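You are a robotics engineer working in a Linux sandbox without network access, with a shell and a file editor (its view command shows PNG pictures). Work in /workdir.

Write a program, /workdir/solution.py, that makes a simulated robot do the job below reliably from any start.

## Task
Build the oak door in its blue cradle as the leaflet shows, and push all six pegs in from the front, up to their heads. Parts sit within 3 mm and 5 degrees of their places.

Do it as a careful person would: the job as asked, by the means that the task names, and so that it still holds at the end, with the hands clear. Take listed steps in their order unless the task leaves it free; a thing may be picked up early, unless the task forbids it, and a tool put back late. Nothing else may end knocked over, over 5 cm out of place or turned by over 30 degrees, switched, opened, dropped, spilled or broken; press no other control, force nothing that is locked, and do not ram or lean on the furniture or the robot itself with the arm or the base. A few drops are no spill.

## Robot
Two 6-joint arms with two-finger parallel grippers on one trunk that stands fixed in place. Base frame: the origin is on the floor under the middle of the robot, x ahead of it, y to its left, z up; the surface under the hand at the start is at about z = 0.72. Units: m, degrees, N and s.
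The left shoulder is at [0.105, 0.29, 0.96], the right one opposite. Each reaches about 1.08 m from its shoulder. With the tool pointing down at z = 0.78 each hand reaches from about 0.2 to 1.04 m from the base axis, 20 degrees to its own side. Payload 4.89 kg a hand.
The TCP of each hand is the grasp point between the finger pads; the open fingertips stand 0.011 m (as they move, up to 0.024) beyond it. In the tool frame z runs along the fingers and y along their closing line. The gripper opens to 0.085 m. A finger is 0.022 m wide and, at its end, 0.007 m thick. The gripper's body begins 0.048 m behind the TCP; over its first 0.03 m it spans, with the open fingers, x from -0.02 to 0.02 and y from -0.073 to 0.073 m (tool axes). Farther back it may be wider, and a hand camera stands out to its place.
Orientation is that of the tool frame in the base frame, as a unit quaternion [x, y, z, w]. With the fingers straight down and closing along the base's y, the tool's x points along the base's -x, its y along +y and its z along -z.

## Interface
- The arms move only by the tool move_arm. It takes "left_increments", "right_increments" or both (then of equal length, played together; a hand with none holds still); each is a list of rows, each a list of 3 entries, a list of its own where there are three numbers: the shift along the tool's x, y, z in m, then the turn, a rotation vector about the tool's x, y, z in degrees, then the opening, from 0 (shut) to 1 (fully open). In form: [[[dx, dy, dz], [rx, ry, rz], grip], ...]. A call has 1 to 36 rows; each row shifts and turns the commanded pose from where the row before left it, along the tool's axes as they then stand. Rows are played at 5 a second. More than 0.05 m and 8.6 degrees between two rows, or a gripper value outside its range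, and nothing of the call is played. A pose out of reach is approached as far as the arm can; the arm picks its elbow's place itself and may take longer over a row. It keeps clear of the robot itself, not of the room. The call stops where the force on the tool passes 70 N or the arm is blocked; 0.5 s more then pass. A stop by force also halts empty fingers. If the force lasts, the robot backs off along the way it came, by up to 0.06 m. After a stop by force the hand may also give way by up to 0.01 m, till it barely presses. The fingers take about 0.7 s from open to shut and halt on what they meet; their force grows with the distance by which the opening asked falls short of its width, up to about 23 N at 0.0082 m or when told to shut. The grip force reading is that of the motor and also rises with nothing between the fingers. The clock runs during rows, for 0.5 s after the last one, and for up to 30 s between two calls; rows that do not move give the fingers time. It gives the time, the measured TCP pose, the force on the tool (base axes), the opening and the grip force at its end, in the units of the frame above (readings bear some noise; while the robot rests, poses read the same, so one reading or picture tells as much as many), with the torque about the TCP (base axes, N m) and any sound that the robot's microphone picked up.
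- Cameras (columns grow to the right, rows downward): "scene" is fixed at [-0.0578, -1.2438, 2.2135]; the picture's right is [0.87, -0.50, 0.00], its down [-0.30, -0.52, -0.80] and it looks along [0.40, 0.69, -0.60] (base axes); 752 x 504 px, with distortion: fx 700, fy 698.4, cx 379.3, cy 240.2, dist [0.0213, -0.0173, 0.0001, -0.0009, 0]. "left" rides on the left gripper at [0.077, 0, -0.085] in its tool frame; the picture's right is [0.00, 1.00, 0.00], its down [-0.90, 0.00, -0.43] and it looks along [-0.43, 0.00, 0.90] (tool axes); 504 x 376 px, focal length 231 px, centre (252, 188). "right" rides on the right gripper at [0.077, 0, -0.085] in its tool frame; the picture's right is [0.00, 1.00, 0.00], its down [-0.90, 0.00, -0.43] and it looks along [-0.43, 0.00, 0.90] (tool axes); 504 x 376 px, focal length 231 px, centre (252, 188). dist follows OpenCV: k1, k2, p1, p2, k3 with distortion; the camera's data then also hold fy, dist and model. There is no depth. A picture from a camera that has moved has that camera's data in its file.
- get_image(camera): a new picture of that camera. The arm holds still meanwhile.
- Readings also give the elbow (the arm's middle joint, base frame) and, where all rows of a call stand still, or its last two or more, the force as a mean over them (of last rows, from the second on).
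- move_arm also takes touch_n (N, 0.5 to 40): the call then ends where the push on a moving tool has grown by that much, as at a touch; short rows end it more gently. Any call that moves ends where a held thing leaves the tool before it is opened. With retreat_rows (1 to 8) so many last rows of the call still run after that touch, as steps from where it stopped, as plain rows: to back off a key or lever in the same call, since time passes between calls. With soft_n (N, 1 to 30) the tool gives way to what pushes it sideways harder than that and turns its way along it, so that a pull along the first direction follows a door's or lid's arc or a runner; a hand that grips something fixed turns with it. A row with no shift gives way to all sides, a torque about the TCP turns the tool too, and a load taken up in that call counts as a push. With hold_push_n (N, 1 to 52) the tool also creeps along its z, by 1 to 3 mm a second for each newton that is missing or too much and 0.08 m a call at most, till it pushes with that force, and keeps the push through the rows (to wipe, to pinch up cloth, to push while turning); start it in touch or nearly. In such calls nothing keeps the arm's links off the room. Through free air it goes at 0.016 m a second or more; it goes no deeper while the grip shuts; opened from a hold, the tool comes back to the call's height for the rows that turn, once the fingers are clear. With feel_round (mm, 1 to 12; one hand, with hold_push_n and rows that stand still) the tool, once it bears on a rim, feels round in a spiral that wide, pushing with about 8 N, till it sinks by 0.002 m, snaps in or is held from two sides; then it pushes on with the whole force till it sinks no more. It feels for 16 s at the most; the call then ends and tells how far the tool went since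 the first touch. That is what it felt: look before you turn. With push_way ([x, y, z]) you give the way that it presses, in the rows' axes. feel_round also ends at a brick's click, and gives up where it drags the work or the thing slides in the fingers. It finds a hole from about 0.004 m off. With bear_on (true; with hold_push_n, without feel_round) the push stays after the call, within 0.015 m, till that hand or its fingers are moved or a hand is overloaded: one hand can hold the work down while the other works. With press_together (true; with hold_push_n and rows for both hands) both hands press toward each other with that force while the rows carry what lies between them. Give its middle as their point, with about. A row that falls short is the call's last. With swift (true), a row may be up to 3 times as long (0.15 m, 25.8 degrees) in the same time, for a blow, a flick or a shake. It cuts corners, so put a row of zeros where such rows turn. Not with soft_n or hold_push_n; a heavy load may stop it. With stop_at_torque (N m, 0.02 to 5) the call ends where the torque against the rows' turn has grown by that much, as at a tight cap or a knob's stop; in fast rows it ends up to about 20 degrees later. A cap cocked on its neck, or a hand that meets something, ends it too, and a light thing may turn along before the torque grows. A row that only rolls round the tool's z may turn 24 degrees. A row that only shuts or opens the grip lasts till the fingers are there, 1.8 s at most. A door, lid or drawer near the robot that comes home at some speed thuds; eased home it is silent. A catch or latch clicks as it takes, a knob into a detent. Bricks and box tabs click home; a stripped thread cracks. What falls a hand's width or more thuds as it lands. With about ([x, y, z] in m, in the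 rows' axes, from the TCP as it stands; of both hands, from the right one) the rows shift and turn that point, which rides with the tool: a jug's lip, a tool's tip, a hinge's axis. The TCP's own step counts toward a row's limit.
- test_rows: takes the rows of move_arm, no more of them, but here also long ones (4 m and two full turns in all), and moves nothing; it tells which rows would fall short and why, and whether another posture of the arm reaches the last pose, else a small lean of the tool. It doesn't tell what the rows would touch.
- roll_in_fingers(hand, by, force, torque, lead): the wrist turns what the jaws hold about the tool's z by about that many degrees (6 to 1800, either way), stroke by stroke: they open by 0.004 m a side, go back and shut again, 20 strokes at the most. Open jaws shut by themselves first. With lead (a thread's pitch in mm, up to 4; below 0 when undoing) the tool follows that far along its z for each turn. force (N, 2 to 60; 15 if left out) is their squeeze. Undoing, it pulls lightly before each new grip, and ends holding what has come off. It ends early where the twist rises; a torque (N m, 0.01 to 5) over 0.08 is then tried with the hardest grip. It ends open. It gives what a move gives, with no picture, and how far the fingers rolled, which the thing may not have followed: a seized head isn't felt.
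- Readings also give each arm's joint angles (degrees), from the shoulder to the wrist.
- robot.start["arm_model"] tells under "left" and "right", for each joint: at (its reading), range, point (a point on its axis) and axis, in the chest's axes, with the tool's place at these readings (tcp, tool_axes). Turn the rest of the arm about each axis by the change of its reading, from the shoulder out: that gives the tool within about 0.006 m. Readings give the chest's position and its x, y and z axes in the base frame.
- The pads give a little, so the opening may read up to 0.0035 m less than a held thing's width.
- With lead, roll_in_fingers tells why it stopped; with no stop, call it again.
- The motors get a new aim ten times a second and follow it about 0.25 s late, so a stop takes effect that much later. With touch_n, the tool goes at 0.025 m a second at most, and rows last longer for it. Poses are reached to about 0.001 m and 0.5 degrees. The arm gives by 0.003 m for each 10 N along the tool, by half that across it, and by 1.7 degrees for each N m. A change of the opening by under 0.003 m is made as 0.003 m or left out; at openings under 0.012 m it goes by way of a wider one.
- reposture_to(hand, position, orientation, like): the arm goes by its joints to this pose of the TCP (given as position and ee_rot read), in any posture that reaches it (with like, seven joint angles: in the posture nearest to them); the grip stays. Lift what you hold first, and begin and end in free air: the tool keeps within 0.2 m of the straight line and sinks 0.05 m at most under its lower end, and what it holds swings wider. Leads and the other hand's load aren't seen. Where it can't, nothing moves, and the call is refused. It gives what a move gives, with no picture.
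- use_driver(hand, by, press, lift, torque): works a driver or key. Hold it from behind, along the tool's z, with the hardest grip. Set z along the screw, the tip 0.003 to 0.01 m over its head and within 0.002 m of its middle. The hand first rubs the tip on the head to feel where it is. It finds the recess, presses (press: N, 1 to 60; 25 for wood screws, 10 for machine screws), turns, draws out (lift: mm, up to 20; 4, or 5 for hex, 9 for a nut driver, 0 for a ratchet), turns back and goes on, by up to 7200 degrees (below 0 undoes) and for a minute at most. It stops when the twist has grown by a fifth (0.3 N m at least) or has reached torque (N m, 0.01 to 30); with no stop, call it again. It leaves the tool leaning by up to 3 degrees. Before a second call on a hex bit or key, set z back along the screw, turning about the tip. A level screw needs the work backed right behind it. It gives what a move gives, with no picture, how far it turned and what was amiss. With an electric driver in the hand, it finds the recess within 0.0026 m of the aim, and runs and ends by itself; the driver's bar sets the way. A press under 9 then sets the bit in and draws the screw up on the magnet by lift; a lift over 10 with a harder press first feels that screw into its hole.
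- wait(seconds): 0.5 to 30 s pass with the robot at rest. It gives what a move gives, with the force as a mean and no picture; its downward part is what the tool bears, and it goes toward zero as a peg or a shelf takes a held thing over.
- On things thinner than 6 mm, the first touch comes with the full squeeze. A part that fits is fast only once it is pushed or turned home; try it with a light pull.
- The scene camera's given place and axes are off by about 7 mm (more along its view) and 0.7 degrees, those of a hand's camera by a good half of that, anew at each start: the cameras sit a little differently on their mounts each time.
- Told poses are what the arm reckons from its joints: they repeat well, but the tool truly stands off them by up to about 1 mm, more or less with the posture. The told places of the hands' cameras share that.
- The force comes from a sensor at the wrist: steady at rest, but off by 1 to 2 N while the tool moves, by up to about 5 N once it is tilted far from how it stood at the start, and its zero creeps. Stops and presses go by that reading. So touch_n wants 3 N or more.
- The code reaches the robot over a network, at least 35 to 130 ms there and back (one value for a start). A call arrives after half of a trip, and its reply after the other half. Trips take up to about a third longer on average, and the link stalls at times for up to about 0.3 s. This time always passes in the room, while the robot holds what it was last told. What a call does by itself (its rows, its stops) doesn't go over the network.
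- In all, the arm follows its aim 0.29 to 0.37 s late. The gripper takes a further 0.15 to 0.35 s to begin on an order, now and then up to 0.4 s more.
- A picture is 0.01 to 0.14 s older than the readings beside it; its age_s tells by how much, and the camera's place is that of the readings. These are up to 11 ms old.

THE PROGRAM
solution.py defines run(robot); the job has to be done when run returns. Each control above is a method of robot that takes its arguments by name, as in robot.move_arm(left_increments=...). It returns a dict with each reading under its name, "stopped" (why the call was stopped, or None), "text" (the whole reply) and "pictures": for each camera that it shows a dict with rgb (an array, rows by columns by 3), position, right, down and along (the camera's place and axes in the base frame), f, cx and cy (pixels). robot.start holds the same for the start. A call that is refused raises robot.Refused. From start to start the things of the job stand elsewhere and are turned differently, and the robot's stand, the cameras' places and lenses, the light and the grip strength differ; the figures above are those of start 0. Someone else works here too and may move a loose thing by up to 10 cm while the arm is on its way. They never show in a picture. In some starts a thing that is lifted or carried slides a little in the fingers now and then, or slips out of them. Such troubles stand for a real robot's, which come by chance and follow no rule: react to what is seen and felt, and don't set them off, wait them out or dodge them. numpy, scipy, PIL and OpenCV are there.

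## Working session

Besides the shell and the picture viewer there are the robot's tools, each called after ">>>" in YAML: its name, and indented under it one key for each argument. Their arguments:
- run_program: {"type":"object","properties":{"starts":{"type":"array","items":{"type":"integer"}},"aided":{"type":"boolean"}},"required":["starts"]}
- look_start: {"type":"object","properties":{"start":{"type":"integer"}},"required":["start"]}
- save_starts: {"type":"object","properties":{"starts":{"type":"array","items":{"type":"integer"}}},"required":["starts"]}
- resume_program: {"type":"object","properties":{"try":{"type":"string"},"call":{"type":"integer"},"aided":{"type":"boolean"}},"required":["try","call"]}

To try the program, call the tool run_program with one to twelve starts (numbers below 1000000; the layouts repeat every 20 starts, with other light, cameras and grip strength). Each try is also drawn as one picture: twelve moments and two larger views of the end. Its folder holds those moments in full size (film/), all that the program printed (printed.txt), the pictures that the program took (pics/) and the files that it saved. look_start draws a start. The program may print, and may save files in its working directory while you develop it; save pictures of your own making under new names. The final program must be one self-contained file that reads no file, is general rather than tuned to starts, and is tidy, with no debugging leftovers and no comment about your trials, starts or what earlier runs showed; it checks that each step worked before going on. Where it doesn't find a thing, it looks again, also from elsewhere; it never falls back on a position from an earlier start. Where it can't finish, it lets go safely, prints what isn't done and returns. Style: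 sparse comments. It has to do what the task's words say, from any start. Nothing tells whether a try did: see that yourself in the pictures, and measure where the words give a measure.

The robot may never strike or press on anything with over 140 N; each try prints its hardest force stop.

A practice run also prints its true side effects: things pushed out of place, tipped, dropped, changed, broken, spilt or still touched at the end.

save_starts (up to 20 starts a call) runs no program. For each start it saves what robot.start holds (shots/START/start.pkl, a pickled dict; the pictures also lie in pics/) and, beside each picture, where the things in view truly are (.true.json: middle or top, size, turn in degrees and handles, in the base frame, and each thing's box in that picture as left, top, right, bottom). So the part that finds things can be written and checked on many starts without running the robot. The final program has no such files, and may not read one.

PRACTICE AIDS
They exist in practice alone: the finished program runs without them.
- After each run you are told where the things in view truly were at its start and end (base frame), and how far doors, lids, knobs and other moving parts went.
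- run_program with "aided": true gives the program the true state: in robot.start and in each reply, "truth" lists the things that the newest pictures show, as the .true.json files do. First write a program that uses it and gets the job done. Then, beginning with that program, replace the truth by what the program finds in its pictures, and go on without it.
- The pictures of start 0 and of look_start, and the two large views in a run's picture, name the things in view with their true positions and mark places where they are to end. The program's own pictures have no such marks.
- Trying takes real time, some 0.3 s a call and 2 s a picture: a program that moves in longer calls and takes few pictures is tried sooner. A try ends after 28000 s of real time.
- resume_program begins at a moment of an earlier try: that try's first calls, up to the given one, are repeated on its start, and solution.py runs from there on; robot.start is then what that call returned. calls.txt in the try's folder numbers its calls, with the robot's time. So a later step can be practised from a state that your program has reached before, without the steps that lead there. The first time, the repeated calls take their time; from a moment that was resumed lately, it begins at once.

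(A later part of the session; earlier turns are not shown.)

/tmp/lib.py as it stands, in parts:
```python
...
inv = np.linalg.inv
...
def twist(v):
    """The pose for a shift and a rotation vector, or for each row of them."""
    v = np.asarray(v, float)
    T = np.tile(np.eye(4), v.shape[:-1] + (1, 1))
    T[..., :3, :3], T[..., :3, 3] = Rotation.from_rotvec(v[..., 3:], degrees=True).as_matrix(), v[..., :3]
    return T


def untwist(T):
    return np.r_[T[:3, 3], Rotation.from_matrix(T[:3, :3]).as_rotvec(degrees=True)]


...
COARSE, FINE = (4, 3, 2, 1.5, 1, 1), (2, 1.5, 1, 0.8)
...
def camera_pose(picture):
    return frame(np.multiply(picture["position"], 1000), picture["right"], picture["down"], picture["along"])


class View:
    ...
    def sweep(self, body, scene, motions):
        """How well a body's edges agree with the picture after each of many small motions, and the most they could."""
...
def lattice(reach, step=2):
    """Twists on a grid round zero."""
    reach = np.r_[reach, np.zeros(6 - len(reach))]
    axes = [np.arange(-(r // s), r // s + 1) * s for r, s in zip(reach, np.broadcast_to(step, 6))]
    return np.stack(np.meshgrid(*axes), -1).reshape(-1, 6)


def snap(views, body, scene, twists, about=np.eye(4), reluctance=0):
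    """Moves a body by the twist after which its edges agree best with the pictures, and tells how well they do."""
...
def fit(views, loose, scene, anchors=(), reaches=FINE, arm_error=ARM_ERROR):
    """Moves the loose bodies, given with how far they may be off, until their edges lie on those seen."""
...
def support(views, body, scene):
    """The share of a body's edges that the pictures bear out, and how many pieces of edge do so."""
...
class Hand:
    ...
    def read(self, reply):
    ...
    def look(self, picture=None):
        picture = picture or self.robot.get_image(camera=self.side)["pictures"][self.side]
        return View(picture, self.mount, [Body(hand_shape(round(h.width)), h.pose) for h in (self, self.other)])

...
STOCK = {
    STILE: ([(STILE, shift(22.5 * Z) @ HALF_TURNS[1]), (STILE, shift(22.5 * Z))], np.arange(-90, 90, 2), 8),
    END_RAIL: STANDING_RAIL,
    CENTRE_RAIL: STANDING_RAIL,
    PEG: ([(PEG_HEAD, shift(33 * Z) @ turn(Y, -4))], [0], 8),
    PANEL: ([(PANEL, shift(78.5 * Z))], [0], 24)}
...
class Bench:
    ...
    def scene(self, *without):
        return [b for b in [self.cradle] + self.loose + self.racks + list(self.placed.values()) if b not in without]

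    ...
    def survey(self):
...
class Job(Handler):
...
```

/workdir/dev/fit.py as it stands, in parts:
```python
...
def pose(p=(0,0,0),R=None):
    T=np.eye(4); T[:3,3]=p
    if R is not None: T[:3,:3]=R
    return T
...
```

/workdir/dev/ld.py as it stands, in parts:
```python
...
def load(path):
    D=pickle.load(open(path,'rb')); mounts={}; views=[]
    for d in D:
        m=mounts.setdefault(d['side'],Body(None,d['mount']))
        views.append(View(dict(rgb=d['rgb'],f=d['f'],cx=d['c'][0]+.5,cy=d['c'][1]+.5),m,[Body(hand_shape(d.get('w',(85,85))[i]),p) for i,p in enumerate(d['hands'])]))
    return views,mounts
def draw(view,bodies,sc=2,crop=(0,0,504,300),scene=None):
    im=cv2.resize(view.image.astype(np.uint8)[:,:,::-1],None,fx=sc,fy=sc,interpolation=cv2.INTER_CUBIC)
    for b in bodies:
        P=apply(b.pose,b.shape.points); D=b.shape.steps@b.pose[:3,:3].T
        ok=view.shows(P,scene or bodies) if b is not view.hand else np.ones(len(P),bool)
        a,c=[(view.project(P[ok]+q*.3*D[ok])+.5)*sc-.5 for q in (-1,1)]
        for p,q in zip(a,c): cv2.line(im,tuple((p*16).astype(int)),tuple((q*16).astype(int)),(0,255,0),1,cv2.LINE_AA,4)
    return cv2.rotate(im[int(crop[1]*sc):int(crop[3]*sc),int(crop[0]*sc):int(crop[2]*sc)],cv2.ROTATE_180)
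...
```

```bash
cd /workdir; cp /tmp/solution_v14.py solution.py; L=runs/046_start213/log.txt; grep -n -E "^==|^!!|70 N|blocked|HUNT" $L | cut -c1-190 | head -70; sed -n 11,30p $L | cut -c1-250
```

```text
11:== pick stile left  cost 2.9 w22 z [-0.01 -0.39 -0.92] cam [-0.06  0.92 -0.39] real 33s
23:== place lower stile left z [ 0.   -0.41 -0.91] cam [-0.    0.91 -0.41]
34:== looks_seated real 66s
42:== pick end left  cost 0.0 w45 z [ 0.5  -0.   -0.87] cam [-0.87  0.01 -0.5 ] real 72s
51:== place left rail left z [ 0.5   0.   -0.86] cam [-0.86 -0.   -0.5 ]
52:!! TROUBLE the part slipped out of the fingers
54:== recover real 82s
55:== take_stock real 82s
70:  HUNT end True tour 2 [-40. 229.  23.] up [-0. -1. -0.] sup 0.72 agree 0.30
77:== pick end left  cost 0.0 w45 z [ 0.5  -0.   -0.86] cam [-0.86  0.01 -0.5 ] real 134s
85:== place left rail left z [ 0.5   0.   -0.87] cam [-0.87 -0.   -0.5 ]
95:== looks_seated real 155s
103:== pick centre left  cost 0.0 w45 z [ 0.5  -0.   -0.86] cam [-0.86  0.01 -0.5 ] real 161s
112:== place centre rail left z [ 0.5   0.   -0.87] cam [-0.87 -0.   -0.5 ]
123:== looks_seated real 181s
131:== pick end left  cost 1.3 w8 z [-0.  0. -1.] cam [-1.  0.  0.] real 187s
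141:== hand_over real 196s
145:== pick end right giver cost 0.0 w45 z [ 0.81  0.4  -0.44] cam [-0.54  0.81 -0.25] real 205s
149:!! TROUBLE the part isn't where it was
150:== recover real 209s
154:== hand_over real 213s
158:== pick end right giver cost 0.0 w45 z [-0.18  0.57 -0.81] cam [0.19 0.82 0.54] real 221s
169:== place right rail right z [ 0.5   0.   -0.87] cam [-0.87 -0.   -0.5 ]
175:== hand_over real 244s
179:== pick end left giver cost 0.0 w45 z [-0.12 -0.75 -0.65] cam [-0.65 -0.43  0.62] real 253s
192:== place right rail left z [ 0.5   0.   -0.86] cam [-0.86 -0.   -0.5 ]
202:== looks_seated real 283s
210:== pick panel left  cost 7.3 w14 z [ 0.   -0.57 -0.82] cam [ 0.    0.82 -0.57] real 287s
220:== place left panel left z [ 0.   -0.57 -0.82] cam [-0.    0.82 -0.57]
227:== hand_over real 307s
231:== pick panel right giver cost 0.4 w14 z [-0.43  0.75 -0.5 ] cam [ 0.25 -0.43 -0.87] real 314s
244:== hand_over real 330s
247:== pick panel left giver cost 3.7 w14 z [ 0.7  -0.59 -0.41] cam [-0.51 -0.81  0.29] real 334s
261:== place left panel left z [ 0.   -0.41 -0.91] cam [-0.    0.91 -0.41]
273:== looks_seated real 375s
281:== pick panel right  cost 0.5 w14 z [ 0.    0.5  -0.87] cam [ 0.   -0.87 -0.5 ] real 382s
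292:== hand_over real 393s
295:== pick panel left giver cost 6.9 w8 z [ 0.9  -0.37 -0.23] cam [ 0.01  0.55 -0.84] real 397s
308:== place right panel left z [ 0.   -0.71 -0.71] cam [ 0.   -0.71  0.71]
322:== looks_seated real 438s
330:== pick stile left  cost 2.2 w22 z [ 0.23  0.53 -0.82] cam [0.32 0.75 0.57] real 443s
341:== place upper stile left z [ 0.   -0.57 -0.82] cam [ 0.   -0.82  0.57]
352:== looks_seated real 477s
360:== pick peg left  cost 2.7 w10 z [ 0.5  -0.   -0.87] cam [-0.87  0.   -0.5 ] real 482s
370:== place lower left peg left z [ 0.43  0.   -0.9 ] cam [-0.9  -0.   -0.43]
390:== pick peg left  cost 2.8 w10 z [ 0.5  -0.   -0.87] cam [-0.87 -0.   -0.5 ] real 515s
397:== place lower centre peg left z [ 0.44  0.   -0.9 ] cam [-0.9  -0.   -0.44]
417:== pick peg right  cost 2.4 w10 z [ 0.5  -0.   -0.87] cam [-0.87  0.   -0.5 ] real 539s
425:== place lower right peg right z [ 0.44  0.   -0.9 ] cam [-0.9  -0.   -0.44]
445:== pick peg left  cost 3.1 w10 z [ 0.5  -0.   -0.87] cam [-0.87  0.   -0.5 ] real 569s
453:== place upper left peg left z [ 0.44  0.   -0.9 ] cam [-0.9  -0.   -0.44]
477:== pick peg left  cost 3.2 w10 z [ 0.5  -0.   -0.87] cam [-0.87 -0.   -0.5 ] real 608s
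484:== place upper centre peg left z [ 0.43  0.   -0.9 ] cam [-0.9  -0.   -0.43]
504:== pick peg right  cost 2.4 w10 z [ 0.5  -0.   -0.87] cam [-0.87 -0.   -0.5 ] real 642s
512:== place upper right peg right z [ 0.44  0.   -0.9 ] cam [-0.9  -0.   -0.44]
== pick stile left  cost 2.9 w22 z [-0.01 -0.39 -0.92] cam [-0.06  0.92 -0.39] real 33s
   #19 t51 r n16 at [-510.3 -590.4  391.5] err [ 0.6 -0.2  1.2] 0.3° F [ 0.9 -0.2 -0.4] w85.3  
   #20 t53 r n4 at [-510.1 -590.5  391.5] err [ 0.3 -0.1  0.3] 0.1° F [ 1.  -0.2 -0.4] w20.1  
   #21 t58 l n20 at [-83.1 -29.7  81.3] err [-1.1  0.7 -1.3] 0.1° F [ 0.1 -0.3  0.7] w85.3  
   #22 t60 l n4 at [-83.  -29.4  81.3] err [-0.2  0.5 -0.3] 0.0° F [-0.3 -0.5  0.8] w40.1  
   #24 t65 r n20 at [-223.4  -82.4  215. ] err [-0.  -0.5 -0.8] 0.2° F [-0.3 -1.8  1.3] w20.1  
  fit001 stile [-88.8 -54.3  23.7   0.2   1.4   2.1] moved [-0.2  0.4 -1.2 -0.9 -0.2 -0.7] sup [[0.62, 81.67], [0.74, 142.95]]
   #26 t67 l n5 at [-88.6 -36.4  70.6] err [-0.4  0.2 -0.1] 0.6° F [-0.1 -0.9  1. ] w40.1  
   #27 t69 l n9 at [-88.4 -50.   39.2] err [ 0.1  0.3 -0.7] 0.2° F [ 0.1 -0.6  0.7] w40.1 {'touch_n': 8} 
   #28 t71 l n4 at [-88.3 -50.   39.4] err [ 0.2  0.3 -0.5] 0.2° F [ 0.1 -0.9  1.6] w22.1  
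   #29 t76 r n20 at [-510.5 -590.1  391.6] err [0.4 0.1 1.3] 0.4° F [-0.2  0.   0.5] w20.1  
   #30 t79 l n11 at [-88.8 -50.3  87.6] err [-0.3 -0.  -0.3] 0.3° F [ 0.2 -0.7 -1.9] w22.1 {'touch_n': 20} 
== place lower stile left z [ 0.   -0.41 -0.91] cam [-0.    0.91 -0.41]
   #31 t80 l n6 at [-109.7    4.5  147.7] err [ 0.3  0.2 -0.5] 0.3° F [ 0.  -1.5 -1.6] w22.1  
   #32 t83 l n7 at [ -0.6   4.7 148.4] err [-0.6  0.3  0.2] 0.5° F [-0.1 -0.5 -1.6] w22.1  
   #33 t88 r n24 at [-129.5  -25.4  227.3] err [-1.8  1.6  0.9] 0.2° F [-0.5 -2.2  2.1] w20.1  
  slid [ 2.  0. -0.] views 2
  fit002 stile [ -0.5   1.5 131.9  -0.4  -0.3  -0. ] moved [ 0.2 -0.9  0.  -0.1 -0.   0. ] sup [[0.67, 82.58], [0.74, 149.08]]
   #36 t90 l n3 at [  0.5   3.4 149. ] err [ 0.6 -0.1  0. ] 0.2° F [-0.4 -0.9 -1.4] w22.1 {'touch_n': 6} 
   #37 t93 l n9 at [  0.1   3.8 130.4] err [0.2 0.3 0.4] 0.2° F [ 0.4 -1.  -0.9] w22.1 {'touch_n': 6} 
```

```bash
cd /workdir; cat > solution.py <<'E'
def run(robot):
    s=robot.start
    print({k:s[k] for k in ("clock","stopped","left_position","left_contact_force","left_gripper_width","right_position","right_contact_force","right_gripper_width")})
E
```

```text
(no output)
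```

>>> resume_program:
  try: "045_start213"
  call: 28

```text
start 213: the program ran to its end; ended at 71 s after 0 calls; force stops 0; side effects: none; picture: runs/047_start213/film.png
truly, at the start (base frame, m): grooved door stile middle [0.802, 0.097, 0.742], turned -88.0 degrees; grooved door stile middle [0.658, 0.15, 0.742], turned -113.0 degrees; end door rail middle [0.71, 0.44, 0.823], turned -90.0 degrees; centre door rail middle [0.91, 0.44, 0.823], turned -90.0 degrees; end door rail middle [0.81, 0.44, 0.823], turned -90.0 degrees; raised door panel middle [0.84, -0.17, 0.798], turned -90.0 degrees; raised door panel middle [0.92, -0.17, 0.798], turned -90.0 degrees; square headed peg middle [0.741, -0.085, 0.753], turned -90.0 degrees; square headed peg middle [0.741, -0.123, 0.753], turned -90.0 degrees; square headed peg middle [0.741, -0.161, 0.753], turned -90.0 degrees; square headed peg middle [0.741, -0.199, 0.753], turned -90.0 degrees; square headed peg middle [0.741, -0.237, 0.753], turned -90.0 degrees; square headed peg middle [0.741, -0.275, 0.753], turned -90.0 degrees
truly, at the end (base frame, m): grooved door stile middle [0.802, 0.097, 0.742], turned -88.0 degrees; grooved door stile middle [0.658, 0.15, 0.742], turned -113.0 degrees; end door rail middle [0.71, 0.44, 0.823], turned -90.0 degrees; centre door rail middle [0.91, 0.44, 0.823], turned -90.0 degrees; end door rail middle [0.81, 0.44, 0.823], turned -90.0 degrees; raised door panel middle [0.84, -0.17, 0.798], turned -90.0 degrees; raised door panel middle [0.92, -0.17, 0.798], turned -90.0 degrees; square headed peg middle [0.741, -0.085, 0.753], turned -90.0 degrees; square headed peg middle [0.741, -0.199, 0.753], turned -90.0 degrees; square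 headed peg middle [0.741, -0.237, 0.753], turned -90.0 degrees; square headed peg middle [0.741, -0.275, 0.753], turned -90.0 degrees; door leaflet middle [1.06, -0.07, 0.853], turned -93.0 degrees
{'clock': 71.2, 'stopped': None, 'left_position': [0.809, 0.136, 1.0194], 'left_contact_force': [-0.1, -1.0, 0.1], 'left_gripper_width': 0.0401, 'right_position': [0.6678, 0.0647, 1.0195], 'right_contact_force': [-0.1, -1.7, 1.2], 'right_gripper_width': 0.0201}
```

>>> resume_program:
  try: "045_start213"
  call: 92

```text
start 213: the program ran to its end; ended at 225 s after 0 calls; force stops 1, the hardest at 87 N; side effects: none; picture: runs/048_start213/film.png
truly, at the start (base frame, m): grooved door stile middle [0.802, 0.097, 0.742], turned -88.0 degrees; grooved door stile middle [0.658, 0.15, 0.742], turned -113.0 degrees; end door rail middle [0.71, 0.44, 0.823], turned -90.0 degrees; centre door rail middle [0.91, 0.44, 0.823], turned -90.0 degrees; end door rail middle [0.81, 0.44, 0.823], turned -90.0 degrees; raised door panel middle [0.84, -0.17, 0.798], turned -90.0 degrees; raised door panel middle [0.92, -0.17, 0.798], turned -90.0 degrees; square headed peg middle [0.741, -0.085, 0.753], turned -90.0 degrees; square headed peg middle [0.741, -0.123, 0.753], turned -90.0 degrees; square headed peg middle [0.741, -0.161, 0.753], turned -90.0 degrees; square headed peg middle [0.741, -0.199, 0.753], turned -90.0 degrees; square headed peg middle [0.741, -0.237, 0.753], turned -90.0 degrees; square headed peg middle [0.741, -0.275, 0.753], turned -90.0 degrees
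truly, at the end (base frame, m): grooved door stile middle [0.694, -0.036, 0.776], turned 118.0 degrees; grooved door stile middle [0.621, 0.133, 0.742], turned -100.0 degrees; end door rail middle [0.71, 0.44, 0.823], turned -90.0 degrees; centre door rail middle [0.91, 0.44, 0.823], turned -90.0 degrees; end door rail middle [0.81, 0.44, 0.823], turned -90.0 degrees; raised door panel middle [0.838, -0.17, 0.799], turned -90.0 degrees; raised door panel middle [0.92, -0.17, 0.798], turned -90.0 degrees; square headed peg middle [0.741, -0.085, 0.753], turned -88.0 degrees; square headed peg middle [0.741, -0.124, 0.752], turned -90.0 degrees; square headed peg middle [0.741, -0.161, 0.753], turned -86.0 degrees; square headed peg middle [0.741, -0.199, 0.753], turned -90.0 degrees; square headed peg middle [0.741, -0.237, 0.753], turned -90.0 degrees; square headed peg middle [0.741, -0.275, 0.753], turned -90.0 degrees; door leaflet middle [1.06, -0.07, 0.853], turned -93.0 degrees
{'clock': 224.9, 'stopped': 'stopped in row 4 (right hand): the held thing left the tool; the commanded pose is now the measured one', 'left_position': [0.3793, 0.4394, 1.1096], 'left_contact_force': [0.5, -0.1, 0.3], 'left_gripper_width': 0.0197, 'right_position': [0.7253, -0.0388, 0.9643], 'right_contact_force': [1.9, -0.3, -0.4], 'right_gripper_width': 0.0143}
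```

```bash
cd /workdir; cp /tmp/solution_v14.py solution.py; cat src/g_bench.py
```

```text
# ---------------------------------------------------------------- knowing where things are

class Bench:
    """The two hands and what they have seen of the table."""

    def __init__(self, robot):
        self.robot = robot
        self.hands = left, right = Hand(robot, "left"), Hand(robot, "right")
        left.other, right.other = right, left
        self.cradle = Body(CRADLE, shift(800, 0, 720))
        self.loose, self.racks, self.placed = [], [], {}
        self.seen, self.setbacks, self.random = False, 0, np.random.default_rng(0)

    def holder(self):
        return next((hand for hand in self.hands if hand.load), None)

    def due(self):
        """The steps left in the first stage that isn't finished."""
        return next(filter(None, ([step for step in stage if step not in self.placed] for stage in STAGES)), [])

    def doubt(self):
        """A random cost, so that a way that keeps failing isn't chosen every time."""
        return self.random.random() * 2 * np.clip(self.setbacks - 1, 0, 4)

    def scene(self, *without):
        return [b for b in [self.cradle] + self.loose + self.racks + list(self.placed.values()) if b not in without]

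    def obstacles(self, *without):
        shapes = [TABLE, LEAFLET] + [UNSEEN] * (not self.seen)
        return self.scene(*without) + [Body(shape, self.cradle.pose) for shape in shapes]

    def racked(self, part):
        return any(norm((rack.pose - part.pose)[:3, 3]) < 6 for rack in self.racks)

    def along(self, offset):
        return shift(self.cradle.pose[:3, :3] @ offset)

    def goal(self, step):
        """Where a step's part belongs, given where its hosts were last seen."""
        offsets = []
        for host in step.hosts:
            nearest = apply(inv(host.pose), step.pose[:3, 3] + step.way[-1]).clip(host.shape.lo, host.shape.hi)
            offsets.append(apply(self.placed[host].pose, nearest) - apply(self.cradle.pose @ host.pose, nearest))
        return shift(np.mean(offsets or [0 * X], 0)) @ self.cradle.pose @ step.pose

    def move(self, hand, goal, opening=None):
        """The fingers may widen on the way, but they narrow only on arrival."""
        hand.opening = max(hand.opening, opening or 0)
        route = hand.route(goal, self.obstacles())
        if route is None and not hand.other.load:
            aside = hand.other.route(hand.other.rest, self.obstacles())
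            if aside:
                hand.other.travel(aside)
                route = hand.route(goal, self.obstacles())
        if route is None:
            raise Trouble(f"the {hand.side} hand has no free way")
        hand.travel(route)
        if opening is not None and opening < hand.opening:
            hand.set_opening(opening)

    def park(self, hand):
        if norm(untwist(inv(hand.rest) @ hand.pose)) > 20:
            self.move(hand, hand.rest)
        if self.seen and hand.opening > 25:
            hand.set_opening(20)

    def glance(self, hand, point, heading, dip, distance, through=()):
        """A view of a point past some bodies from about this direction, or None where the hand can't get to any."""
        obstacles, berth = self.obstacles(), 20 + 5 * min(self.setbacks, 8)

        def usable(goal):
            q = hand.chain.joints(goal)
            eye = (goal @ hand.mount.pose)[:3, 3]
            clear = q is not None and goal[0, 3] > 270 and hand.rooms([q], obstacles, berth=berth)[0] > 16
            return clear and not hidden(eye, point[None], through)[0]

        goals = (hand.viewpoint(point, *np.add((heading, dip, distance), more)) for more in NUDGES)
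        for goal in itertools.islice(filter(usable, goals), 0, 12, 4):
            route = hand.route(goal, obstacles)
            if route is not None:
                hand.travel(route)
                return hand.look()
        return None

    def tour(self, sights, veer=0):
        views = []
        for hand, its in zip(self.hands, sights):
            self.park(hand.other)
            for point, heading, *way in its:
                views.append(self.glance(hand, apply(self.cradle.pose, point), heading + veer, *way))
        return [view for view in views if view]

    def spot_cradle(self, views):
        search = Search(views, blue, shift(720 * Z), ((400, 1200), 850))
        found = search.candidates(PLATE, UPRIGHT, np.arange(-90, 90, 3), 1)
        if found:
            self.cradle.pose = found[0][1]
        return bool(found)

    def spot_stock(self, views, parts):
        """Looks for parts that stand as they were laid out, and notes what holds them."""
        search = Search(views, oak, self.cradle.pose, ((-320, 80), (-520, 450)), self.scene(*parts, *self.racks))
        search.known += self.racks
        for part in parts:
            found = search.find(*STOCK[part.shape])
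            if found:
                part.pose = found.pose
                search.exclude(part)
            if found and part.shape in RACKS and not self.racked(part):
                place = shift((part.pose - self.cradle.pose)[:3, 3]) @ self.cradle.pose
                self.racks.append(Body(RACKS[part.shape], place))
                search.known.append(self.racks[-1])

    def survey(self):
        views = [hand.look(self.robot.start["pictures"][hand.side]) for hand in self.hands]
        mounts = {hand.mount: (4, 0.4) for hand in self.hands}
        self.spot_cradle(views)
        for veer, enough in ((0, 0.5), (20, 0.42), (-20, 0.3)):
            self.cradle.pose = shift(self.cradle.pose[:3, 3])
            views += self.tour(SIGHTS, veer)
            for hand in self.hands:
                align_mount([view for view in views if view.mount is hand.mount])
            self.spot_cradle(views)
            snap(views, self.cradle, [], lattice((40, 14, 0, 0, 0, 6), (2, 2, 1, 1, 1, 0.5)), self.cradle.pose)
            fit(views, {self.cradle: (10, 10, 2, 0.02, 0.02, 3), **mounts}, [], reaches=COARSE + FINE)
            if support(views, self.cradle, [])[0] > enough:
                break
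        else:
            raise Trouble("the cradle isn't in sight")
        self.loose = [Body(shape, NOWHERE) for shape in [STILE] * 2 + [END_RAIL] * 3 + [PEG] * 6 + [PANEL] * 2]
        self.spot_stock(views, self.loose)
        scene = self.scene()
        max((p for p in self.loose if p.shape is END_RAIL), key=lambda rail: evidence(
            views, Body(CENTRE_RAIL, rail.pose), self.scene(rail)) - evidence(views, rail, scene)).shape = CENTRE_RAIL
        for part in self.loose[:2]:
            snap(views, part, scene, lattice((0, 40), 1), part.pose)
        fit(views, {self.cradle: (1, 1, 1, 0.02, 0.02, 0.2), **dict.fromkeys(self.loose, (2, 0.5)), **mounts}, scene)
        self.seen = True
        for hand in self.hands:
            hand.brink = apply(self.cradle.pose, -250 * X)[0]
        if any(part.pose[2, 3] < 0 for part in self.loose):
            self.take_stock()

    def measure(self, views, part=None, sigma=None):
        """Fits the door so far, and a part, to some views."""
        loose = {part: sigma} if part else {}
        for step, other in self.placed.items():
            if other.shape is not PEG:
                other.pose, loose[other] = self.cradle.pose @ step.pose, (0.6, 0.8, 0.4, 0.1, 0.4, 0.1)
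        fit(views, loose, self.scene(), [self.cradle], COARSE[1:])
        return part and support(views, part, self.scene())[0]

    def withdraw(self, hand):
        if hand.rooms([hand.angles], self.obstacles())[0] < 15:
            hand.back_off(touch_n=15)
        rise = self.cradle.pose[2, 3] + 300 - hand.pose[2, 3]
        hand.travel(rise > 20 and hand.route(shift(rise * Z) @ hand.pose, self.obstacles()) or [])

    def take_stock(self):
        """Looks the whole table over and finds again whatever has moved."""
        for action, hand in itertools.product((self.withdraw, self.park), self.hands):
            action(hand)
        self.seen, views, moved = False, [], []
        for veer in (0, 25) if self.setbacks < 2 else self.random.uniform(-40, 40, 2):
            views += self.tour([near + far for near, far in zip(SIGHTS, WIDER)], veer)
            hunt, missing = Hunt(views, self.cradle.pose), []
            for part in sorted(self.loose, key=lambda part: -norm(part.shape.hi)):
                if support(views, part, self.scene())[0] < (0.25 if self.racked(part) else IN_SIGHT):
                    seats = [self.goal(step) for step in self.due() if step.shape is part.shape is not PEG]
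                    (moved if hunt.find(part, self.scene(part), seats) else missing).append(part)
            if not missing:
                break
        else:
            self.spot_stock(views, missing)
        self.seen = True
        for part in dict.fromkeys(part for part in moved if part not in missing):
            point = apply(inv(self.cradle.pose), part.pose[:3, 3])
            close = self.tour([[(point, side * heading, 50, 230) for heading in (70, -10)] for side in SIDES])
            polish(views + close, part, self.scene(part))
            lay_flat(close or views, part, self.scene(part), self.cradle.pose)
```

>>> save_starts:
  starts: [213]

```text
shots/213: start.pkl, pics/000_scene.true.json, pics/000_right.true.json, pics/000_left.true.json
```

```bash
cd /workdir; cat src/c_vision.py; cat dev/ld.py
```

```text
# ---------------------------------------------------------------- fitting shapes to pictures

ARM_ERROR = (0.5, 0.1)
COARSE, FINE = (4, 3, 2, 1.5, 1, 1), (2, 1.5, 1, 0.8)


@lru_cache(None)
def hand_shape(width):
    """What a hand hides from the cameras, with the edges of its pads as lines."""
    half, tip = width / 2, fingertip(width)
    solids, lines = [box(38, 42, (-240, -78)), box(20, 45, (-78, -48))], []
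    for s in SIDES:
        solids += [box(11, (s * half, s * (half + 8)), (tip - 38, tip + 1)),
                   box(11, (s * (half + 8), s * (half + 16)), (tip - 38, tip)),
                   np.r_[box(21, (s * (half + 1), s * (half + 30)), (tip - 50, tip - 37)),
                         box(21, (s * 10, s * 72), (tip - 95, tip - 85))]]
        lines += [[(11, s * (half + 1.5), tip - 37.7), (11, s * (half + 1.5), tip - 6.7)],
                  [(11, s * (half + 6.65), tip - 37.7), (11, s * (half + 6.65), tip - 13.7)],
                  [(11, s * (half + 1.5), tip - 37.7), (11, s * (half + 6.65), tip - 37.7)]]
    return Shape(solids, lines, piece=4, edged=0)


def camera_pose(picture):
    return frame(np.multiply(picture["position"], 1000), picture["right"], picture["down"], picture["along"])


class View:
    """A picture from a hand's camera, with the pose of that hand."""

    def __init__(self, picture, mount, hands):
        self.image = np.asarray(picture["rgb"], np.float32)
        self.focal, self.centre = picture["f"], np.array([picture["cx"], picture["cy"]]) - 0.5
        self.mount, self.hands, self.hand = mount, hands, hands[0]

    def camera(self):
        return self.hand.pose @ self.mount.pose

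    def project(self, points):
        local = apply(inv(self.camera()), points)
        return local[..., :2] / np.maximum(local[..., 2:], 1) * self.focal + self.centre

    def eye(self):
        return self.camera()[:3, 3]

    def shows(self, points, bodies):
        pixels = self.project(points)
        shown = ((pixels > 5) & (pixels < np.subtract(self.image.shape[1::-1], 6))).all(1)
        shown[shown] = ~hidden(self.eye(), points[shown], self.hands + bodies)
        return shown

    def covered(self, bodies):
        """A mask of the pixels that these bodies take up."""
        rows, columns = self.image.shape[:2]
        pixels = np.dstack(np.meshgrid(np.arange(0.5, columns, 2), np.arange(0.5, rows, 2)))
        rays = np.c_[(pixels.reshape(-1, 2) - self.centre) / self.focal, np.ones(pixels.size // 2)]
        mask = hidden(self.eye(), apply(self.camera(), 2000 * rays), bodies).reshape(pixels.shape[:2])
        return cv2.dilate(cv2.resize(mask.astype(np.float32), (columns, rows)), np.ones((3, 3)))

    def edges(self, points, steps, reach):
        """For each piece of edge: the nearest edge in the picture, its normal and how clear it is."""
        pixels, along = self.project(points), self.project(points + steps / 2) - self.project(points - steps / 2)
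        length = norm(along, axis=1) + 1e-6
        normals = along[:, ::-1] * (-1, 1) / length[:, None]
        offsets = np.arange(-2 * reach - 2, 2 * reach + 2.01, 0.25)
        grid = (pixels[:, None, None] + along[:, None, None] * np.linspace(-0.4, 0.4, 7)[:, None, None]
                + normals[:, None, None] * offsets[:, None]).astype(np.float32).reshape(len(points), -1, 2)
        samples = cv2.remap(self.image, grid, None, cv2.INTER_CUBIC, borderMode=cv2.BORDER_REPLICATE)
        profile = samples.reshape(len(points), 7, -1, 3).mean(1)
        slope = 4 * norm(gaussian_filter1d(profile, 2, axis=1, order=1, mode="nearest"), axis=2)
        before, here, after = slope[:, :-2], slope[:, 1:-1], slope[:, 2:]
        merit = here * ((here > before) & (here >= after)) * np.exp(-0.5 * (offsets[1:-1] / reach) ** 2)
        best = np.arange(len(points)), merit.argmax(1)
        before, here, after = before[best], here[best], after[best]
        offset = offsets[1:-1][best[1]] + (before - after) / np.minimum(before - 2 * here + after, -1e-6) / 8
        clear = np.clip((here - 4) / 25, 0, 1) * (merit[best] > 0)
        return np.where(clear > 0, offset, 0), normals, clear, np.clip((length - 1) / 6, 0, 1)

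    def outline(self, body, scene):
        points, steps = apply(body.pose, body.shape.points), body.shape.steps @ body.pose[:3, :3].T
        rays = body.shape.points - apply(inv(body.pose), self.eye())
        shown = abs((rays * body.shape.normals).sum(1)) < 0.2 * norm(rays, axis=1)
        if body is not self.hand:
            shown[shown] = self.shows(points[shown], list(dict.fromkeys([body] + scene)))
        return points[shown], steps[shown]

    def match(self, body, scene, reach):
        points, steps = self.outline(body, scene)
        return (points, *self.edges(points, steps, reach)) if len(points) else None

    @cached_property
    def grain(self):
        """The direction of the picture's edges as a doubled angle, weighted by how clear they are."""
        smooth = np.log(cv2.GaussianBlur(self.image, (0, 0), 0.7) + 20)
        across, down = (cv2.Sobel(smooth, -1, *way) / 8 for way in ((1, 0), (0, 1)))
        field = np.dstack([(down ** 2 - across ** 2).sum(2), (-2 * across * down).sum(2)])
        return cv2.GaussianBlur(field / (norm(field, axis=2, keepdims=True) + 0.002), (0, 0), 0.7)

    def sweep(self, body, scene, motions):
        """How well a body's edges agree with the picture after each of many small motions, and the most they could."""
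        points, steps = self.outline(body, scene)
        if not len(points):
            return np.zeros(len(motions)), 0
        along = (self.project(points + steps / 2) - self.project(points - steps / 2)) @ (1, 1j) + 1e-6
        size = np.minimum(abs(along), 8)
        wanted = size * (along / abs(along)) ** 2
        scores = []
        for some in np.array_split(motions, len(motions) // 2000 + 1):
            seen = cv2.remap(self.grain, self.project(apply(some, points)).astype(np.float32), None, cv2.INTER_LINEAR)
            scores.append(seen[..., 0] @ wanted.real + seen[..., 1] @ wanted.imag)
        return np.concatenate(scores), size.sum()


def lattice(reach, step=2):
    """Twists on a grid round zero."""
    reach = np.r_[reach, np.zeros(6 - len(reach))]
    axes = [np.arange(-(r // s), r // s + 1) * s for r, s in zip(reach, np.broadcast_to(step, 6))]
    return np.stack(np.meshgrid(*axes), -1).reshape(-1, 6)


def snap(views, body, scene, twists, about=np.eye(4), reluctance=0):
    """Moves a body by the twist after which its edges agree best with the pictures, and tells how well they do."""
    motions = about @ twist(twists) @ inv(about)
    scores, most = map(sum, zip(*(view.sweep(body, scene, motions) for view in views)))
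    sizes = norm(twists / (abs(twists).max(0) + 1e-6), axis=1)
    best = (scores - reluctance * sizes * (most + 1)).argmax()
    body.pose = motions[best] @ body.pose
    return scores[best] / (most + 40)


def evidence(views, body, scene):
    """Grows with each edge that the pictures show and shrinks with each that they don't."""
    score, most = map(sum, zip(*(view.sweep(body, scene, np.eye(4)[None]) for view in views)))
    return score[0] - 0.2 * most


def hollowness(views, body, scene):
    """How much darker than their rims a body's holes and grooves show."""
    mouths, rims = np.transpose(HOLLOWS[body.shape], (1, 0, 2))
    points, total = apply(body.pose, [mouths, mouths + rims, mouths - rims]), 0
    for view in views:
        shown = view.shows(points.reshape(-1, 3), [body] + scene).reshape(3, -1).all(0)
        pixels = view.project(points).astype(np.float32)
        light = np.log(cv2.remap(view.image, pixels, None, cv2.INTER_LINEAR).sum(2) + 20)
        weights = shown * np.clip(norm(pixels[1] - pixels[0], axis=1) / 2 - 0.7, 0, 1)
        total += (np.clip(light[1:].min(0) - light[0], 0, 0.6) - 0.15) @ weights
    return total


def align_mount(views):
    """Shifts a camera on its mount until the finger pads show where they are."""
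    shifts = twist(lattice((11, 11, 20), 1))
    scores = sum(view.sweep(view.hand, [], view.camera() @ shifts @ inv(view.camera()))[0] for view in views)
    views[0].mount.pose = views[0].mount.pose @ inv(shifts[scores.argmax()])


def firmness(sigma, within=np.eye(4)):
    """Inverse covariance of a body's pose, from how far it may shift and turn in a frame that it stands within."""
    rates = np.array([untwist(within @ twist(1e-3 * way) @ inv(within)) for way in np.eye(6)]) * 1e3
    return rates / np.repeat(sigma, 6 // len(sigma)) ** 2 @ rates.T


def fit(views, loose, scene, anchors=(), reaches=FINE, arm_error=ARM_ERROR):
    """Moves the loose bodies, given with how far they may be off, until their edges lie on those seen."""
    bodies = [b for b in loose if b.shape] + list(anchors)
    scene = list(dict.fromkeys(scene + bodies))
    loose = {**loose, **{view.hand: arm_error for view in views}}
    slot = {body: slice(6 * i, 6 * i + 6) for i, body in enumerate(loose)}
    prior = block_diag(*(sigma if np.ndim(sigma) == 2 else firmness(sigma) for sigma in loose.values()))
    first = {body: inv(body.pose) for body in loose}
    for reach in reaches:
        rows = [np.zeros((0, len(prior) + 2))]
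        for view in views:
            camera = view.camera()
            for body in bodies + [view.hand] * (view.mount in loose):
                found = view.match(body, scene, reach)
                if found is None:
                    continue
                points, offsets, normals, clear, size = found
                local = apply(inv(camera), points)
                pull = np.c_[normals, -(normals * local[:, :2]).sum(1) / local[:, 2]] * view.focal / local[:, 2:]
                block = np.c_[np.zeros((len(points), len(prior))), offsets, clear * size / (1 + clear @ size / 30)]
                for mover, T, sign in ((body, body.pose, 1), (view.hand, view.hand.pose, -1), (view.mount, camera, -1)):
                    if mover in loose:
                        g = pull @ camera[:3, :3].T @ T[:3, :3]
                        block[:, slot[mover]] += sign * np.c_[g, np.radians(np.cross(apply(inv(T), points), g))]
                rows.append(block)
        rows = np.vstack(rows)
        J, offsets, weights = rows[:, :-2], rows[:, -2], rows[:, -1]
        moved, step = np.concatenate([untwist(first[b] @ b.pose) for b in loose]), np.zeros(len(prior))
        for _ in range(6):
            weighted = J.T * (4 * weights / (1 + ((J @ step - offsets) / (0.45 * reach)) ** 2) ** 2)
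            step = np.linalg.solve(weighted @ J + prior, weighted @ offsets - prior @ moved)
        for body in loose:
            body.pose = body.pose @ twist(step[slot[body]])


def support(views, body, scene):
    """The share of a body's edges that the pictures bear out, and how many pieces of edge do so."""
    good = total = 0
    for view in views:
        found = view.match(body, scene, 1)
        if found:
            _, offsets, _, clear, size = found
            good += (np.sqrt(clear) * np.exp(-(offsets / 0.8) ** 2)) @ size
            total += size.sum()
    return good / (total + 1), good
exec(open('/tmp/lib.py').read())
import pickle,time,sys,glob,json,os
sys.path.insert(0,'/workdir/dev'); from show import tile
np.set_printoptions(suppress=True,linewidth=200,precision=2)
OFF={0:(0,0),1:(-50,-250),15:(-50,-250),2:(-50,-50),11:(-50,-50),3:(0,-100),4:(0,-500),5:(-150,50),13:(0,-200),19:(0,-200),**{k:(-50,-150) for k in (6,10,16,17)}}
def trueC(k):
    o=OFF.get(k%20,(0,0)); return shift(890+o[0],350+o[1],720)
def load(path):
    D=pickle.load(open(path,'rb')); mounts={}; views=[]
    for d in D:
        m=mounts.setdefault(d['side'],Body(None,d['mount']))
        views.append(View(dict(rgb=d['rgb'],f=d['f'],cx=d['c'][0]+.5,cy=d['c'][1]+.5),m,[Body(hand_shape(d.get('w',(85,85))[i]),p) for i,p in enumerate(d['hands'])]))
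    return views,mounts
def draw(view,bodies,sc=2,crop=(0,0,504,300),scene=None):
    im=cv2.resize(view.image.astype(np.uint8)[:,:,::-1],None,fx=sc,fy=sc,interpolation=cv2.INTER_CUBIC)
    for b in bodies:
        P=apply(b.pose,b.shape.points); D=b.shape.steps@b.pose[:3,:3].T
        ok=view.shows(P,scene or bodies) if b is not view.hand else np.ones(len(P),bool)
        a,c=[(view.project(P[ok]+q*.3*D[ok])+.5)*sc-.5 for q in (-1,1)]
        for p,q in zip(a,c): cv2.line(im,tuple((p*16).astype(int)),tuple((q*16).astype(int)),(0,255,0),1,cv2.LINE_AA,4)
    return cv2.rotate(im[int(crop[1]*sc):int(crop[3]*sc),int(crop[0]*sc):int(crop[2]*sc)],cv2.ROTATE_180)
def loadfit(path):
    d=pickle.load(open(path,'rb')); M={}
    V=[View(dict(rgb=v['rgb'],f=v['f'],cx=v['c'][0]+.5,cy=v['c'][1]+.5),M.setdefault(v['side'],Body(None,v['mount'])),[Body(hand_shape(w),p) for w,p in zip(v['w'],v['hands'])]) for v in d['views']]
    return V,[Body(globals()[n] if n else None,p) for n,p in d['bodies']],d
def zoom(view,bodies,scene,centre,half=(55,40),sc=6):
    im=cv2.resize(view.image.astype(np.uint8)[:,:,::-1],None,fx=sc,fy=sc,interpolation=cv2.INTER_CUBIC)
    for i,b in enumerate(bodies):
        P,D=view.outline(b,scene); a,c=[(view.project(P+q*.25*D)+.5)*sc-.5 for q in (-1,1)]
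        for p,q in zip(a,c): cv2.line(im,tuple((p*16).astype(int)),tuple((q*16).astype(int)),(0,255,0) if i==0 else (255,255,0),1,cv2.LINE_AA,4)
    c=view.project(centre)*sc
    return cv2.rotate(cv2.getRectSubPix(im,(int(2*half[0]*sc),int(2*half[1]*sc)),tuple(map(float,c))),cv2.ROTATE_180)
def loadstate(run,call=None,robot=None):
    k=int(run.split('start')[1])%20; f=sorted(glob.glob(f'/workdir/runs/{run}/state*.pkl'))
    st=pickle.load(open(f[-1] if call is None else f'/workdir/runs/{run}/state{call:03d}.pkl','rb'))
    class R: pass
    r=R(); r.start=pickle.load(open(f'/workdir/shots/{k}/start.pkl','rb')); job=Job(r); job.seen=True; job.cradle.pose=np.array(st['cradle'])
    mk=lambda L:[Body(globals()[n],np.array(p)) for n,p in L]
    job.loose,job.racks=mk(st['loose']),mk(st['racks']); job.placed={s:Body(s.shape,np.array(st['placed'][s.name])) for s in STEPS if s.name in st['placed']}
    for h,d in zip(job.hands,st['hands']):
        h.mount.pose=np.array(d['mount']); h.aim=h.pose=np.array(d['aim']); h.opening=d['opening']; h.width=max(h.opening,10); h.brink=d['brink']; h.angles=h.chain.joints(h.pose)
        if d['load'] is not None: h.load=job.loose[d['load']]; h.hold=np.array(d['hold'])
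    return job
```

```bash
cd /workdir; export OMP_NUM_THREADS=1 OPENBLAS_NUM_THREADS=1; cat > dev/replay.py <<'E'
exec(open('/workdir/dev/ld.py').read())
def picviews(run,job,names,nominal,widths):
    V=[]
    for n,w in zip(names,widths):
        d=json.load(open(f'/workdir/runs/{run}/pics/{n}.json')); d['rgb']=cv2.imread(f'/workdir/runs/{run}/pics/{n}.png')[:,:,::-1]
        h=job.hands[n.endswith('right')]; T=camera_pose(d); u,_,vt=np.linalg.svd(T[:3,:3]); T[:3,:3]=u@vt
        h.pose=T@inv(nominal[h.side]); h.width=w
        V.append(h.look(d))
    return V
def surveyed(run,k):
    class R: pass
    r=R(); r.start=pickle.load(open(f'/workdir/shots/{k}/start.pkl','rb')); job=Job(r); nominal={h.side:h.mount.pose.copy() for h in job.hands}
    names=[os.path.basename(f)[:-4] for f in sorted(glob.glob(f'/workdir/runs/{run}/pics/*.png'))[3:]]
    def tour(*a):
        out=[]
        for h in job.hands:
            h.other.pose=h.other.rest; ns=[n for n in names[:8] if n.endswith(h.side)]; out+=picviews(run,job,ns,nominal,[85]*4)
        return out
    job.tour=tour; job.take_stock=lambda:print('TAKE STOCK'); job.survey(); del job.tour
    return job,nominal,names[8:]
E
cat > /tmp/y1.py <<'E'
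exec(open('/workdir/dev/replay.py').read())
run='045_start213'; job,nominal,names=surveyed(run,213)
for p in job.loose[:2]: print(untwist(p.pose))
part=job.loose[0]; scene=job.scene(); before=part.pose
V=picviews(run,job,['029_left','032_right'],nominal,[40,20])
tw=lattice((0,110),1); M=part.pose@twist(tw)@inv(part.pose)
for v in V:
    s,m=v.sweep(part,scene,M); print('most',round(m),np.round(s[::10]).astype(int),'best',tw[s.argmax(),1])
snap(V,part,scene,tw,part.pose,0.01); print('after snap',untwist(part.pose))
snap(V,part,scene,lattice((6,6),1),reluctance=0.05); fit(V,{part:(1.5,.5)},scene,reaches=COARSE[1:],arm_error=(.2,.04)); print('fit',untwist(part.pose),support(V,part,scene))
cv2.imwrite('/workdir/v/y1.png',np.hstack([draw(v,[part],2,(0,0,504,376),scene) for v in V]))
E
python3 /tmp/y1.py
```

```text
[658.18 150.95 742.53  36.27 176.25   0.04]
[807.22  97.52 745.09   1.     1.91   2.74]
most 426 [ 83  86 117 138 144 153 162 170 178 201 218 298 221 196 177 153 142 122 110  97  91  79  69] best 1.0
most 489 [113 131 143 164 173 189 206 224 236 246 265 274 256 234 227 204 184 166 154 137 123 119 104] best -4.0
after snap [658.18 150.95 742.53  36.27 176.25   0.04]
fit [ 658.25  151.35  743.04  -36.33 -176.26   -0.1 ] (np.float64(0.6971967625976726), np.float64(82.13299598354081))
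```

```bash
cd /workdir; export OMP_NUM_THREADS=1 OPENBLAS_NUM_THREADS=1; sed -i 's/part=job.loose\[0\]/part=job.loose[1]/' /tmp/y1.py; python3 /tmp/y1.py; sed -n 1,200p src/e_find.py
```

```text
[658.18 150.95 742.53  36.27 176.25   0.04]
[807.22  97.52 745.09   1.     1.91   2.74]
most 1211 [568 553 545 533 503 464 450 444 401 372 354 338 294 276 263 252 199 189 166 151 116 109 104] best -104.0
most 1402 [565 583 588 592 588 607 619 640 650 704 726 779 759 733 717 703 680 661 649 620 602 596 563] best 1.0
after snap [812.17  -6.35 743.2    1.     1.91   2.74]
fit [805.23  -8.13 742.58   0.42   1.72   2.21] (np.float64(0.5509268723982973), np.float64(182.16962296894053))


# ---------------------------------------------------------------- finding things by their colour

CELL = 4
IN_SIGHT = 0.4


def chroma(view):
    r, g, b = np.log(cv2.GaussianBlur(view.image, (0, 0), 1.0) + 4).transpose(2, 0, 1)
    return r - g, g - b


def blue(view, table):
    red, yellow = chroma(view)
    return np.clip((-red - yellow - 0.08) / 0.1, 0, 1)


def oak(view, table):
    """How much redder than the table each pixel is."""
    red, yellow = chroma(view)
    hue = red - 0.75 * yellow
    patch = np.c_[np.mgrid[-280:60:10, -500:500:10].reshape(2, -1).T, np.zeros(3400)]
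    patch = apply(table, patch)
    column, row = view.project(patch[view.shows(patch, [])]).round().astype(int).T
    wooden = (red + yellow)[row, column] > 0.15
    if wooden.sum() < 20:
        return np.zeros_like(hue)
    plain_hue = np.percentile(hue[row, column][wooden], 40)
    plain_warmth = np.percentile((red + yellow)[row, column][wooden], 40)
    return np.clip((hue - plain_hue - 0.02) / 0.045, 0, 1) * np.clip((red + yellow - plain_warmth + 0.2) / 0.1, 0, 1)


class Search:
    """Looks for resting shapes in the space that all views show in one colour."""

    def __init__(self, views, colour, table, area, known=()):
        self.views, self.table, self.known = views, table, list(known)
        self.grid = np.stack(np.meshgrid(*(np.arange(*span(side), CELL) for side in area), 0), -1)[:, :, 0]
        self.colours = [colour(view, table) for view in views]
        self.free = [1 - view.covered(view.hands + self.known) for view in views]

    def exclude(self, body):
        self.known.append(body)
        self.free = [free * (1 - view.covered([body])) for view, free in zip(self.views, self.free)]

    def layer(self, height):
        points, sums = apply(self.table, self.grid + height * Z), 0
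        for view, colour, free in zip(self.views, self.colours, self.free):
            sums += cv2.remap(np.dstack([colour * free, free]), view.project(points).astype(np.float32), None, 1)
        return (sums[..., 0] / (sums[..., 1] + 0.4)) ** 3

    def candidates(self, shape, rest, yaws, count=3):
        """The likeliest poses, with their scores, of a shape that rests like this at some of these yaws."""
        lo, hi = np.sort(apply(rest, shape.corners), axis=0)[[0, -1]]
        heights = np.linspace(lo[2], hi[2], 9)[[2, 4, 6, 7]]
        filled = np.mean([self.layer(h) for h in heights], 0)
        above = self.layer(hi[2] + 14)
        half = np.maximum((hi - lo)[:2] / 2, CELL)
        size = int((norm(half) + 14) / CELL) + 1
        cells = np.dstack(np.meshgrid(*[np.arange(-size, size + 1) * CELL] * 2))
        scores = []
        for yaw in yaws:
            out = (abs(cells @ turn(Z, yaw)[:2, :2]) - half).max(2)
            inside = np.clip(0.5 - out / CELL, 0, 1)
            around = np.clip(2 - abs(out - 8) / CELL, 0, 1)
            inside, around = inside / inside.sum(), around / around.sum()
            scores.append(cv2.filter2D(filled, -1, inside - 0.7 * around) - 0.5 * cv2.filter2D(above, -1, inside))
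        best, found = np.max(scores, 0), []
        while len(found) < count and best.max() > 0.03:
            cell = np.unravel_index(best.argmax(), best.shape)
            yaw = yaws[np.argmax([score[cell] for score in scores])]
            found.append((best[cell], self.table @ shift(self.grid[cell]) @ turn(Z, yaw) @ rest))
            best[norm(self.grid - self.grid[cell], axis=2) < 25] = -1
        return found

    def find(self, variants, yaws, reach, count=12):
        """The best match among variants (shape, resting pose) that all take up the same space, or None."""
        shape, rest = variants[0]
        trials = []
        for filled, pose in self.candidates(shape, rest, yaws, count):
            body = Body(shape, pose)
            score = snap(self.views, body, self.known, lattice((reach, reach), 2 if reach > 8 else 1)) + 0.4 * filled
            trials += [] if buried(body, self.known) else [(score, body)]
        if not trials:
            return None
        body = max(trials, key=lambda trial: trial[0])[1]
        fit(self.views, {body: (4, 4, 4, 1, 1, 2)}, self.known, reaches=COARSE[1:], arm_error=(0.1, 0.02))
        body = max((Body(other, body.pose @ inv(rest) @ pose) for other, pose in variants),
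                   key=lambda variant: evidence(self.views, variant, self.known))
        share, pieces = support(self.views, body, self.known)
        return body if share > 0.28 and pieces > 3 else None


class Hunt:
    """Looks for oak parts that may lie anyhow, in the oak that the known bodies don't account for."""

    def __init__(self, views, table):
        self.views, self.table, self.random = views, table, np.random.default_rng(0)
        self.colours = [oak(view, table) for view in views]
        self.votes, self.masks = [], {}

    def covered(self, view, bodies):
        for body in bodies:
            if (view, body, body.pose.tobytes()) not in self.masks:
                self.masks[view, body, body.pose.tobytes()] = view.covered([body]) > 0.3
        return np.any([self.masks[view, body, body.pose.tobytes()] for body in bodies], 0)

    def assume(self, known):
        """Each pixel votes for or against a further part; it abstains where a known body may hide one."""
        self.votes = [colour * ~self.covered(view, view.hands + [b for b in known if b.shape in SYMMETRY])
                      - (1 - colour) * ~self.covered(view, view.hands + known)
                      for view, colour in zip(self.views, self.colours)]

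    def poll(self, points):
        return [cv2.remap(votes, view.project(points).astype(np.float32), None, cv2.INTER_LINEAR)
                for view, votes in zip(self.views, self.votes)]

    def agreement(self, shape, poses):
        """For each pose, the share of the shape's outline that shows as oak less the share that doesn't."""
        points, areas = shape.skin
        total = 0
        for view, votes in zip(self.views, self.poll(apply(poses, points))):
            sight = ((view.eye() - poses[:, :3, 3])[:, None] @ poses[:, :3, :3])[:, 0]
            distance = norm(sight, axis=1)
            total += (votes * abs(sight @ areas.T)).sum(1) / distance * (400 / distance.clip(250)) ** 2
        return 2 * total / (len(self.views) * norm(areas, axis=1).sum())

    def oddness(self, shape, poses):
        """Fallen parts seldom stay high above the table, least of all pegs."""
        height = (poses[:, 2, :3] @ shape.skin[0].T).min(1) + poses[:, 2, 3] - self.table[2, 3]
        return np.interp(height, (-500, 0, 12, 40, 400), (10, 0, 0.01, 0.3 * (shape is PEG) + 0.03, 0.4))

    def within(self, points):
        local = apply(inv(self.table), points)
        return (abs(local) < (360, 600, 300)).all(1) & ~LEAFLET.holds(local - 15 * X).astype(bool)

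    def seeds(self):
        """Places that show as unaccounted oak from many sides, the likeliest first."""
        places = []
        for view, votes in zip(self.views, self.votes):
            pixels = self.random.permutation(np.argwhere(votes > 0.5))[:3000, ::-1]
            rays = np.c_[(pixels - view.centre) / view.focal, np.ones(len(pixels))] @ view.camera()[:3, :3].T
            heights = self.table[2, 3] + 3 + 280 * self.random.random((20, len(rays))) ** 3
            found = view.eye() + rays * ((heights - view.eye()[2]) / rays[:, 2])[..., None]
            places.append(found.reshape(-1, 3)[self.within(found.reshape(-1, 3))])
        places = np.vstack(places + [self.table[:3, 3]])
        scores = np.concatenate([sum(np.minimum(votes, 2 * votes) for votes in self.poll(some[None]))[0]
                                 for some in np.array_split(places, len(places) // 30000 + 1)])
        best = places[np.argsort(-scores)[:20000]]
        return best[np.sort(np.unique(best // 8, axis=0, return_index=True)[1])]

    def climb(self, shape, poses, known):
        """Lets many guesses wander towards better agreement, dropping the worst as their steps shrink."""
        size, rounds, probes = norm(shape.hi), 36, self.random.permutation(shape.skin[0])[:50]
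        for i, step in enumerate(np.geomspace(size / 4, 0.5, rounds)):
            tries = max(14, 700 // len(poses))
            twists = self.random.normal(size=(len(poses) * tries, 6)) * np.repeat((step, np.degrees(step / size)), 3)
            twists[:, 3:] *= np.minimum(size / np.hypot(np.roll(shape.hi, 1), np.roll(shape.hi, 2)), 6)
            moves = twist(twists * (self.random.random(twists.shape) < 0.5)).reshape(len(poses), tries, 4, 4)
            moves[:, 0] = np.eye(4)
            moves[:, 1:4] = moves[:, 1:4] @ QUARTER_TURNS[self.random.integers(24, size=(len(poses), 3))]
            trials = (poses[:, None] @ moves).reshape(-1, 4, 4)
            scores = self.agreement(shape, trials) - self.oddness(shape, trials) + self.within(trials[:, :3, 3])
            if i > 12:
                depths = -distances(apply(trials, probes).reshape(-1, 3), 0, known).reshape(len(trials), -1)
                scores -= np.clip(depths / 4 - 0.4, 0, 1).mean(1)
            scores = scores.reshape(len(poses), tries)
            order = np.argsort(-scores.max(1))[:max(4, int(200 * 0.87 ** i))]
            poses = trials[order * tries + scores[order].argmax(1)]
        return poses[0]

    def credit(self, body, known):
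        """How well the pictures bear a body out; nothing if it shows the wrong colour or rests on nothing."""
        shape, poses = body.shape, body.pose[None]
        resting = spacing(shape, poses, known + [Body(TABLE, self.table)]) < 6 and not buried(body, known)
        oaken = self.agreement(shape, poses)[0] > self.oddness(shape, poses)[0] / (1 if shape is PEG else 4) - 0.02
        share, pieces = support(self.views, body, known)
        return (resting and oaken) * share * pieces / (pieces + 3)

    def find(self, part, known, seats=()):
        """Moves a part to where it agrees best with the pictures; tells whether they bear that out."""
        self.assume(known)
        places, rivals = self.seeds(), [Body(part.shape, pose) for pose in (part.pose, *seats)]
        for rival in rivals:
            polish(self.views, rival, known)
        for attempt in range(8 if part.shape is PEG else 4):
            guesses = twist(np.c_[np.resize(places, (200, 3)), Rotation.random(200, attempt).as_rotvec(degrees=True)])
            guesses[:10 * (attempt == 0)] = part.pose
            rivals.append(Body(part.shape, self.climb(part.shape, guesses, known)))
            polish(self.views, rivals[-1], known)
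            lay_flat(self.views, rivals[-1], known, self.table)
            if self.credit(rivals[-1], known) > (0.5 if part.shape is PANEL else 0.6):
                break
            if part.shape is PEG or attempt:
                places = places[norm(places - rivals[-1].pose[:3, 3], axis=1) > 60]
        credits = {rival: self.credit(rival, known) for rival in rivals}
        rivals = [rival for rival in rivals if credits[rival] > max(IN_SIGHT, max(credits.values()) - 0.1)]
        if rivals:
            part.pose = max(rivals, key=lambda rival: evidence(self.views, rival, known)).pose
```

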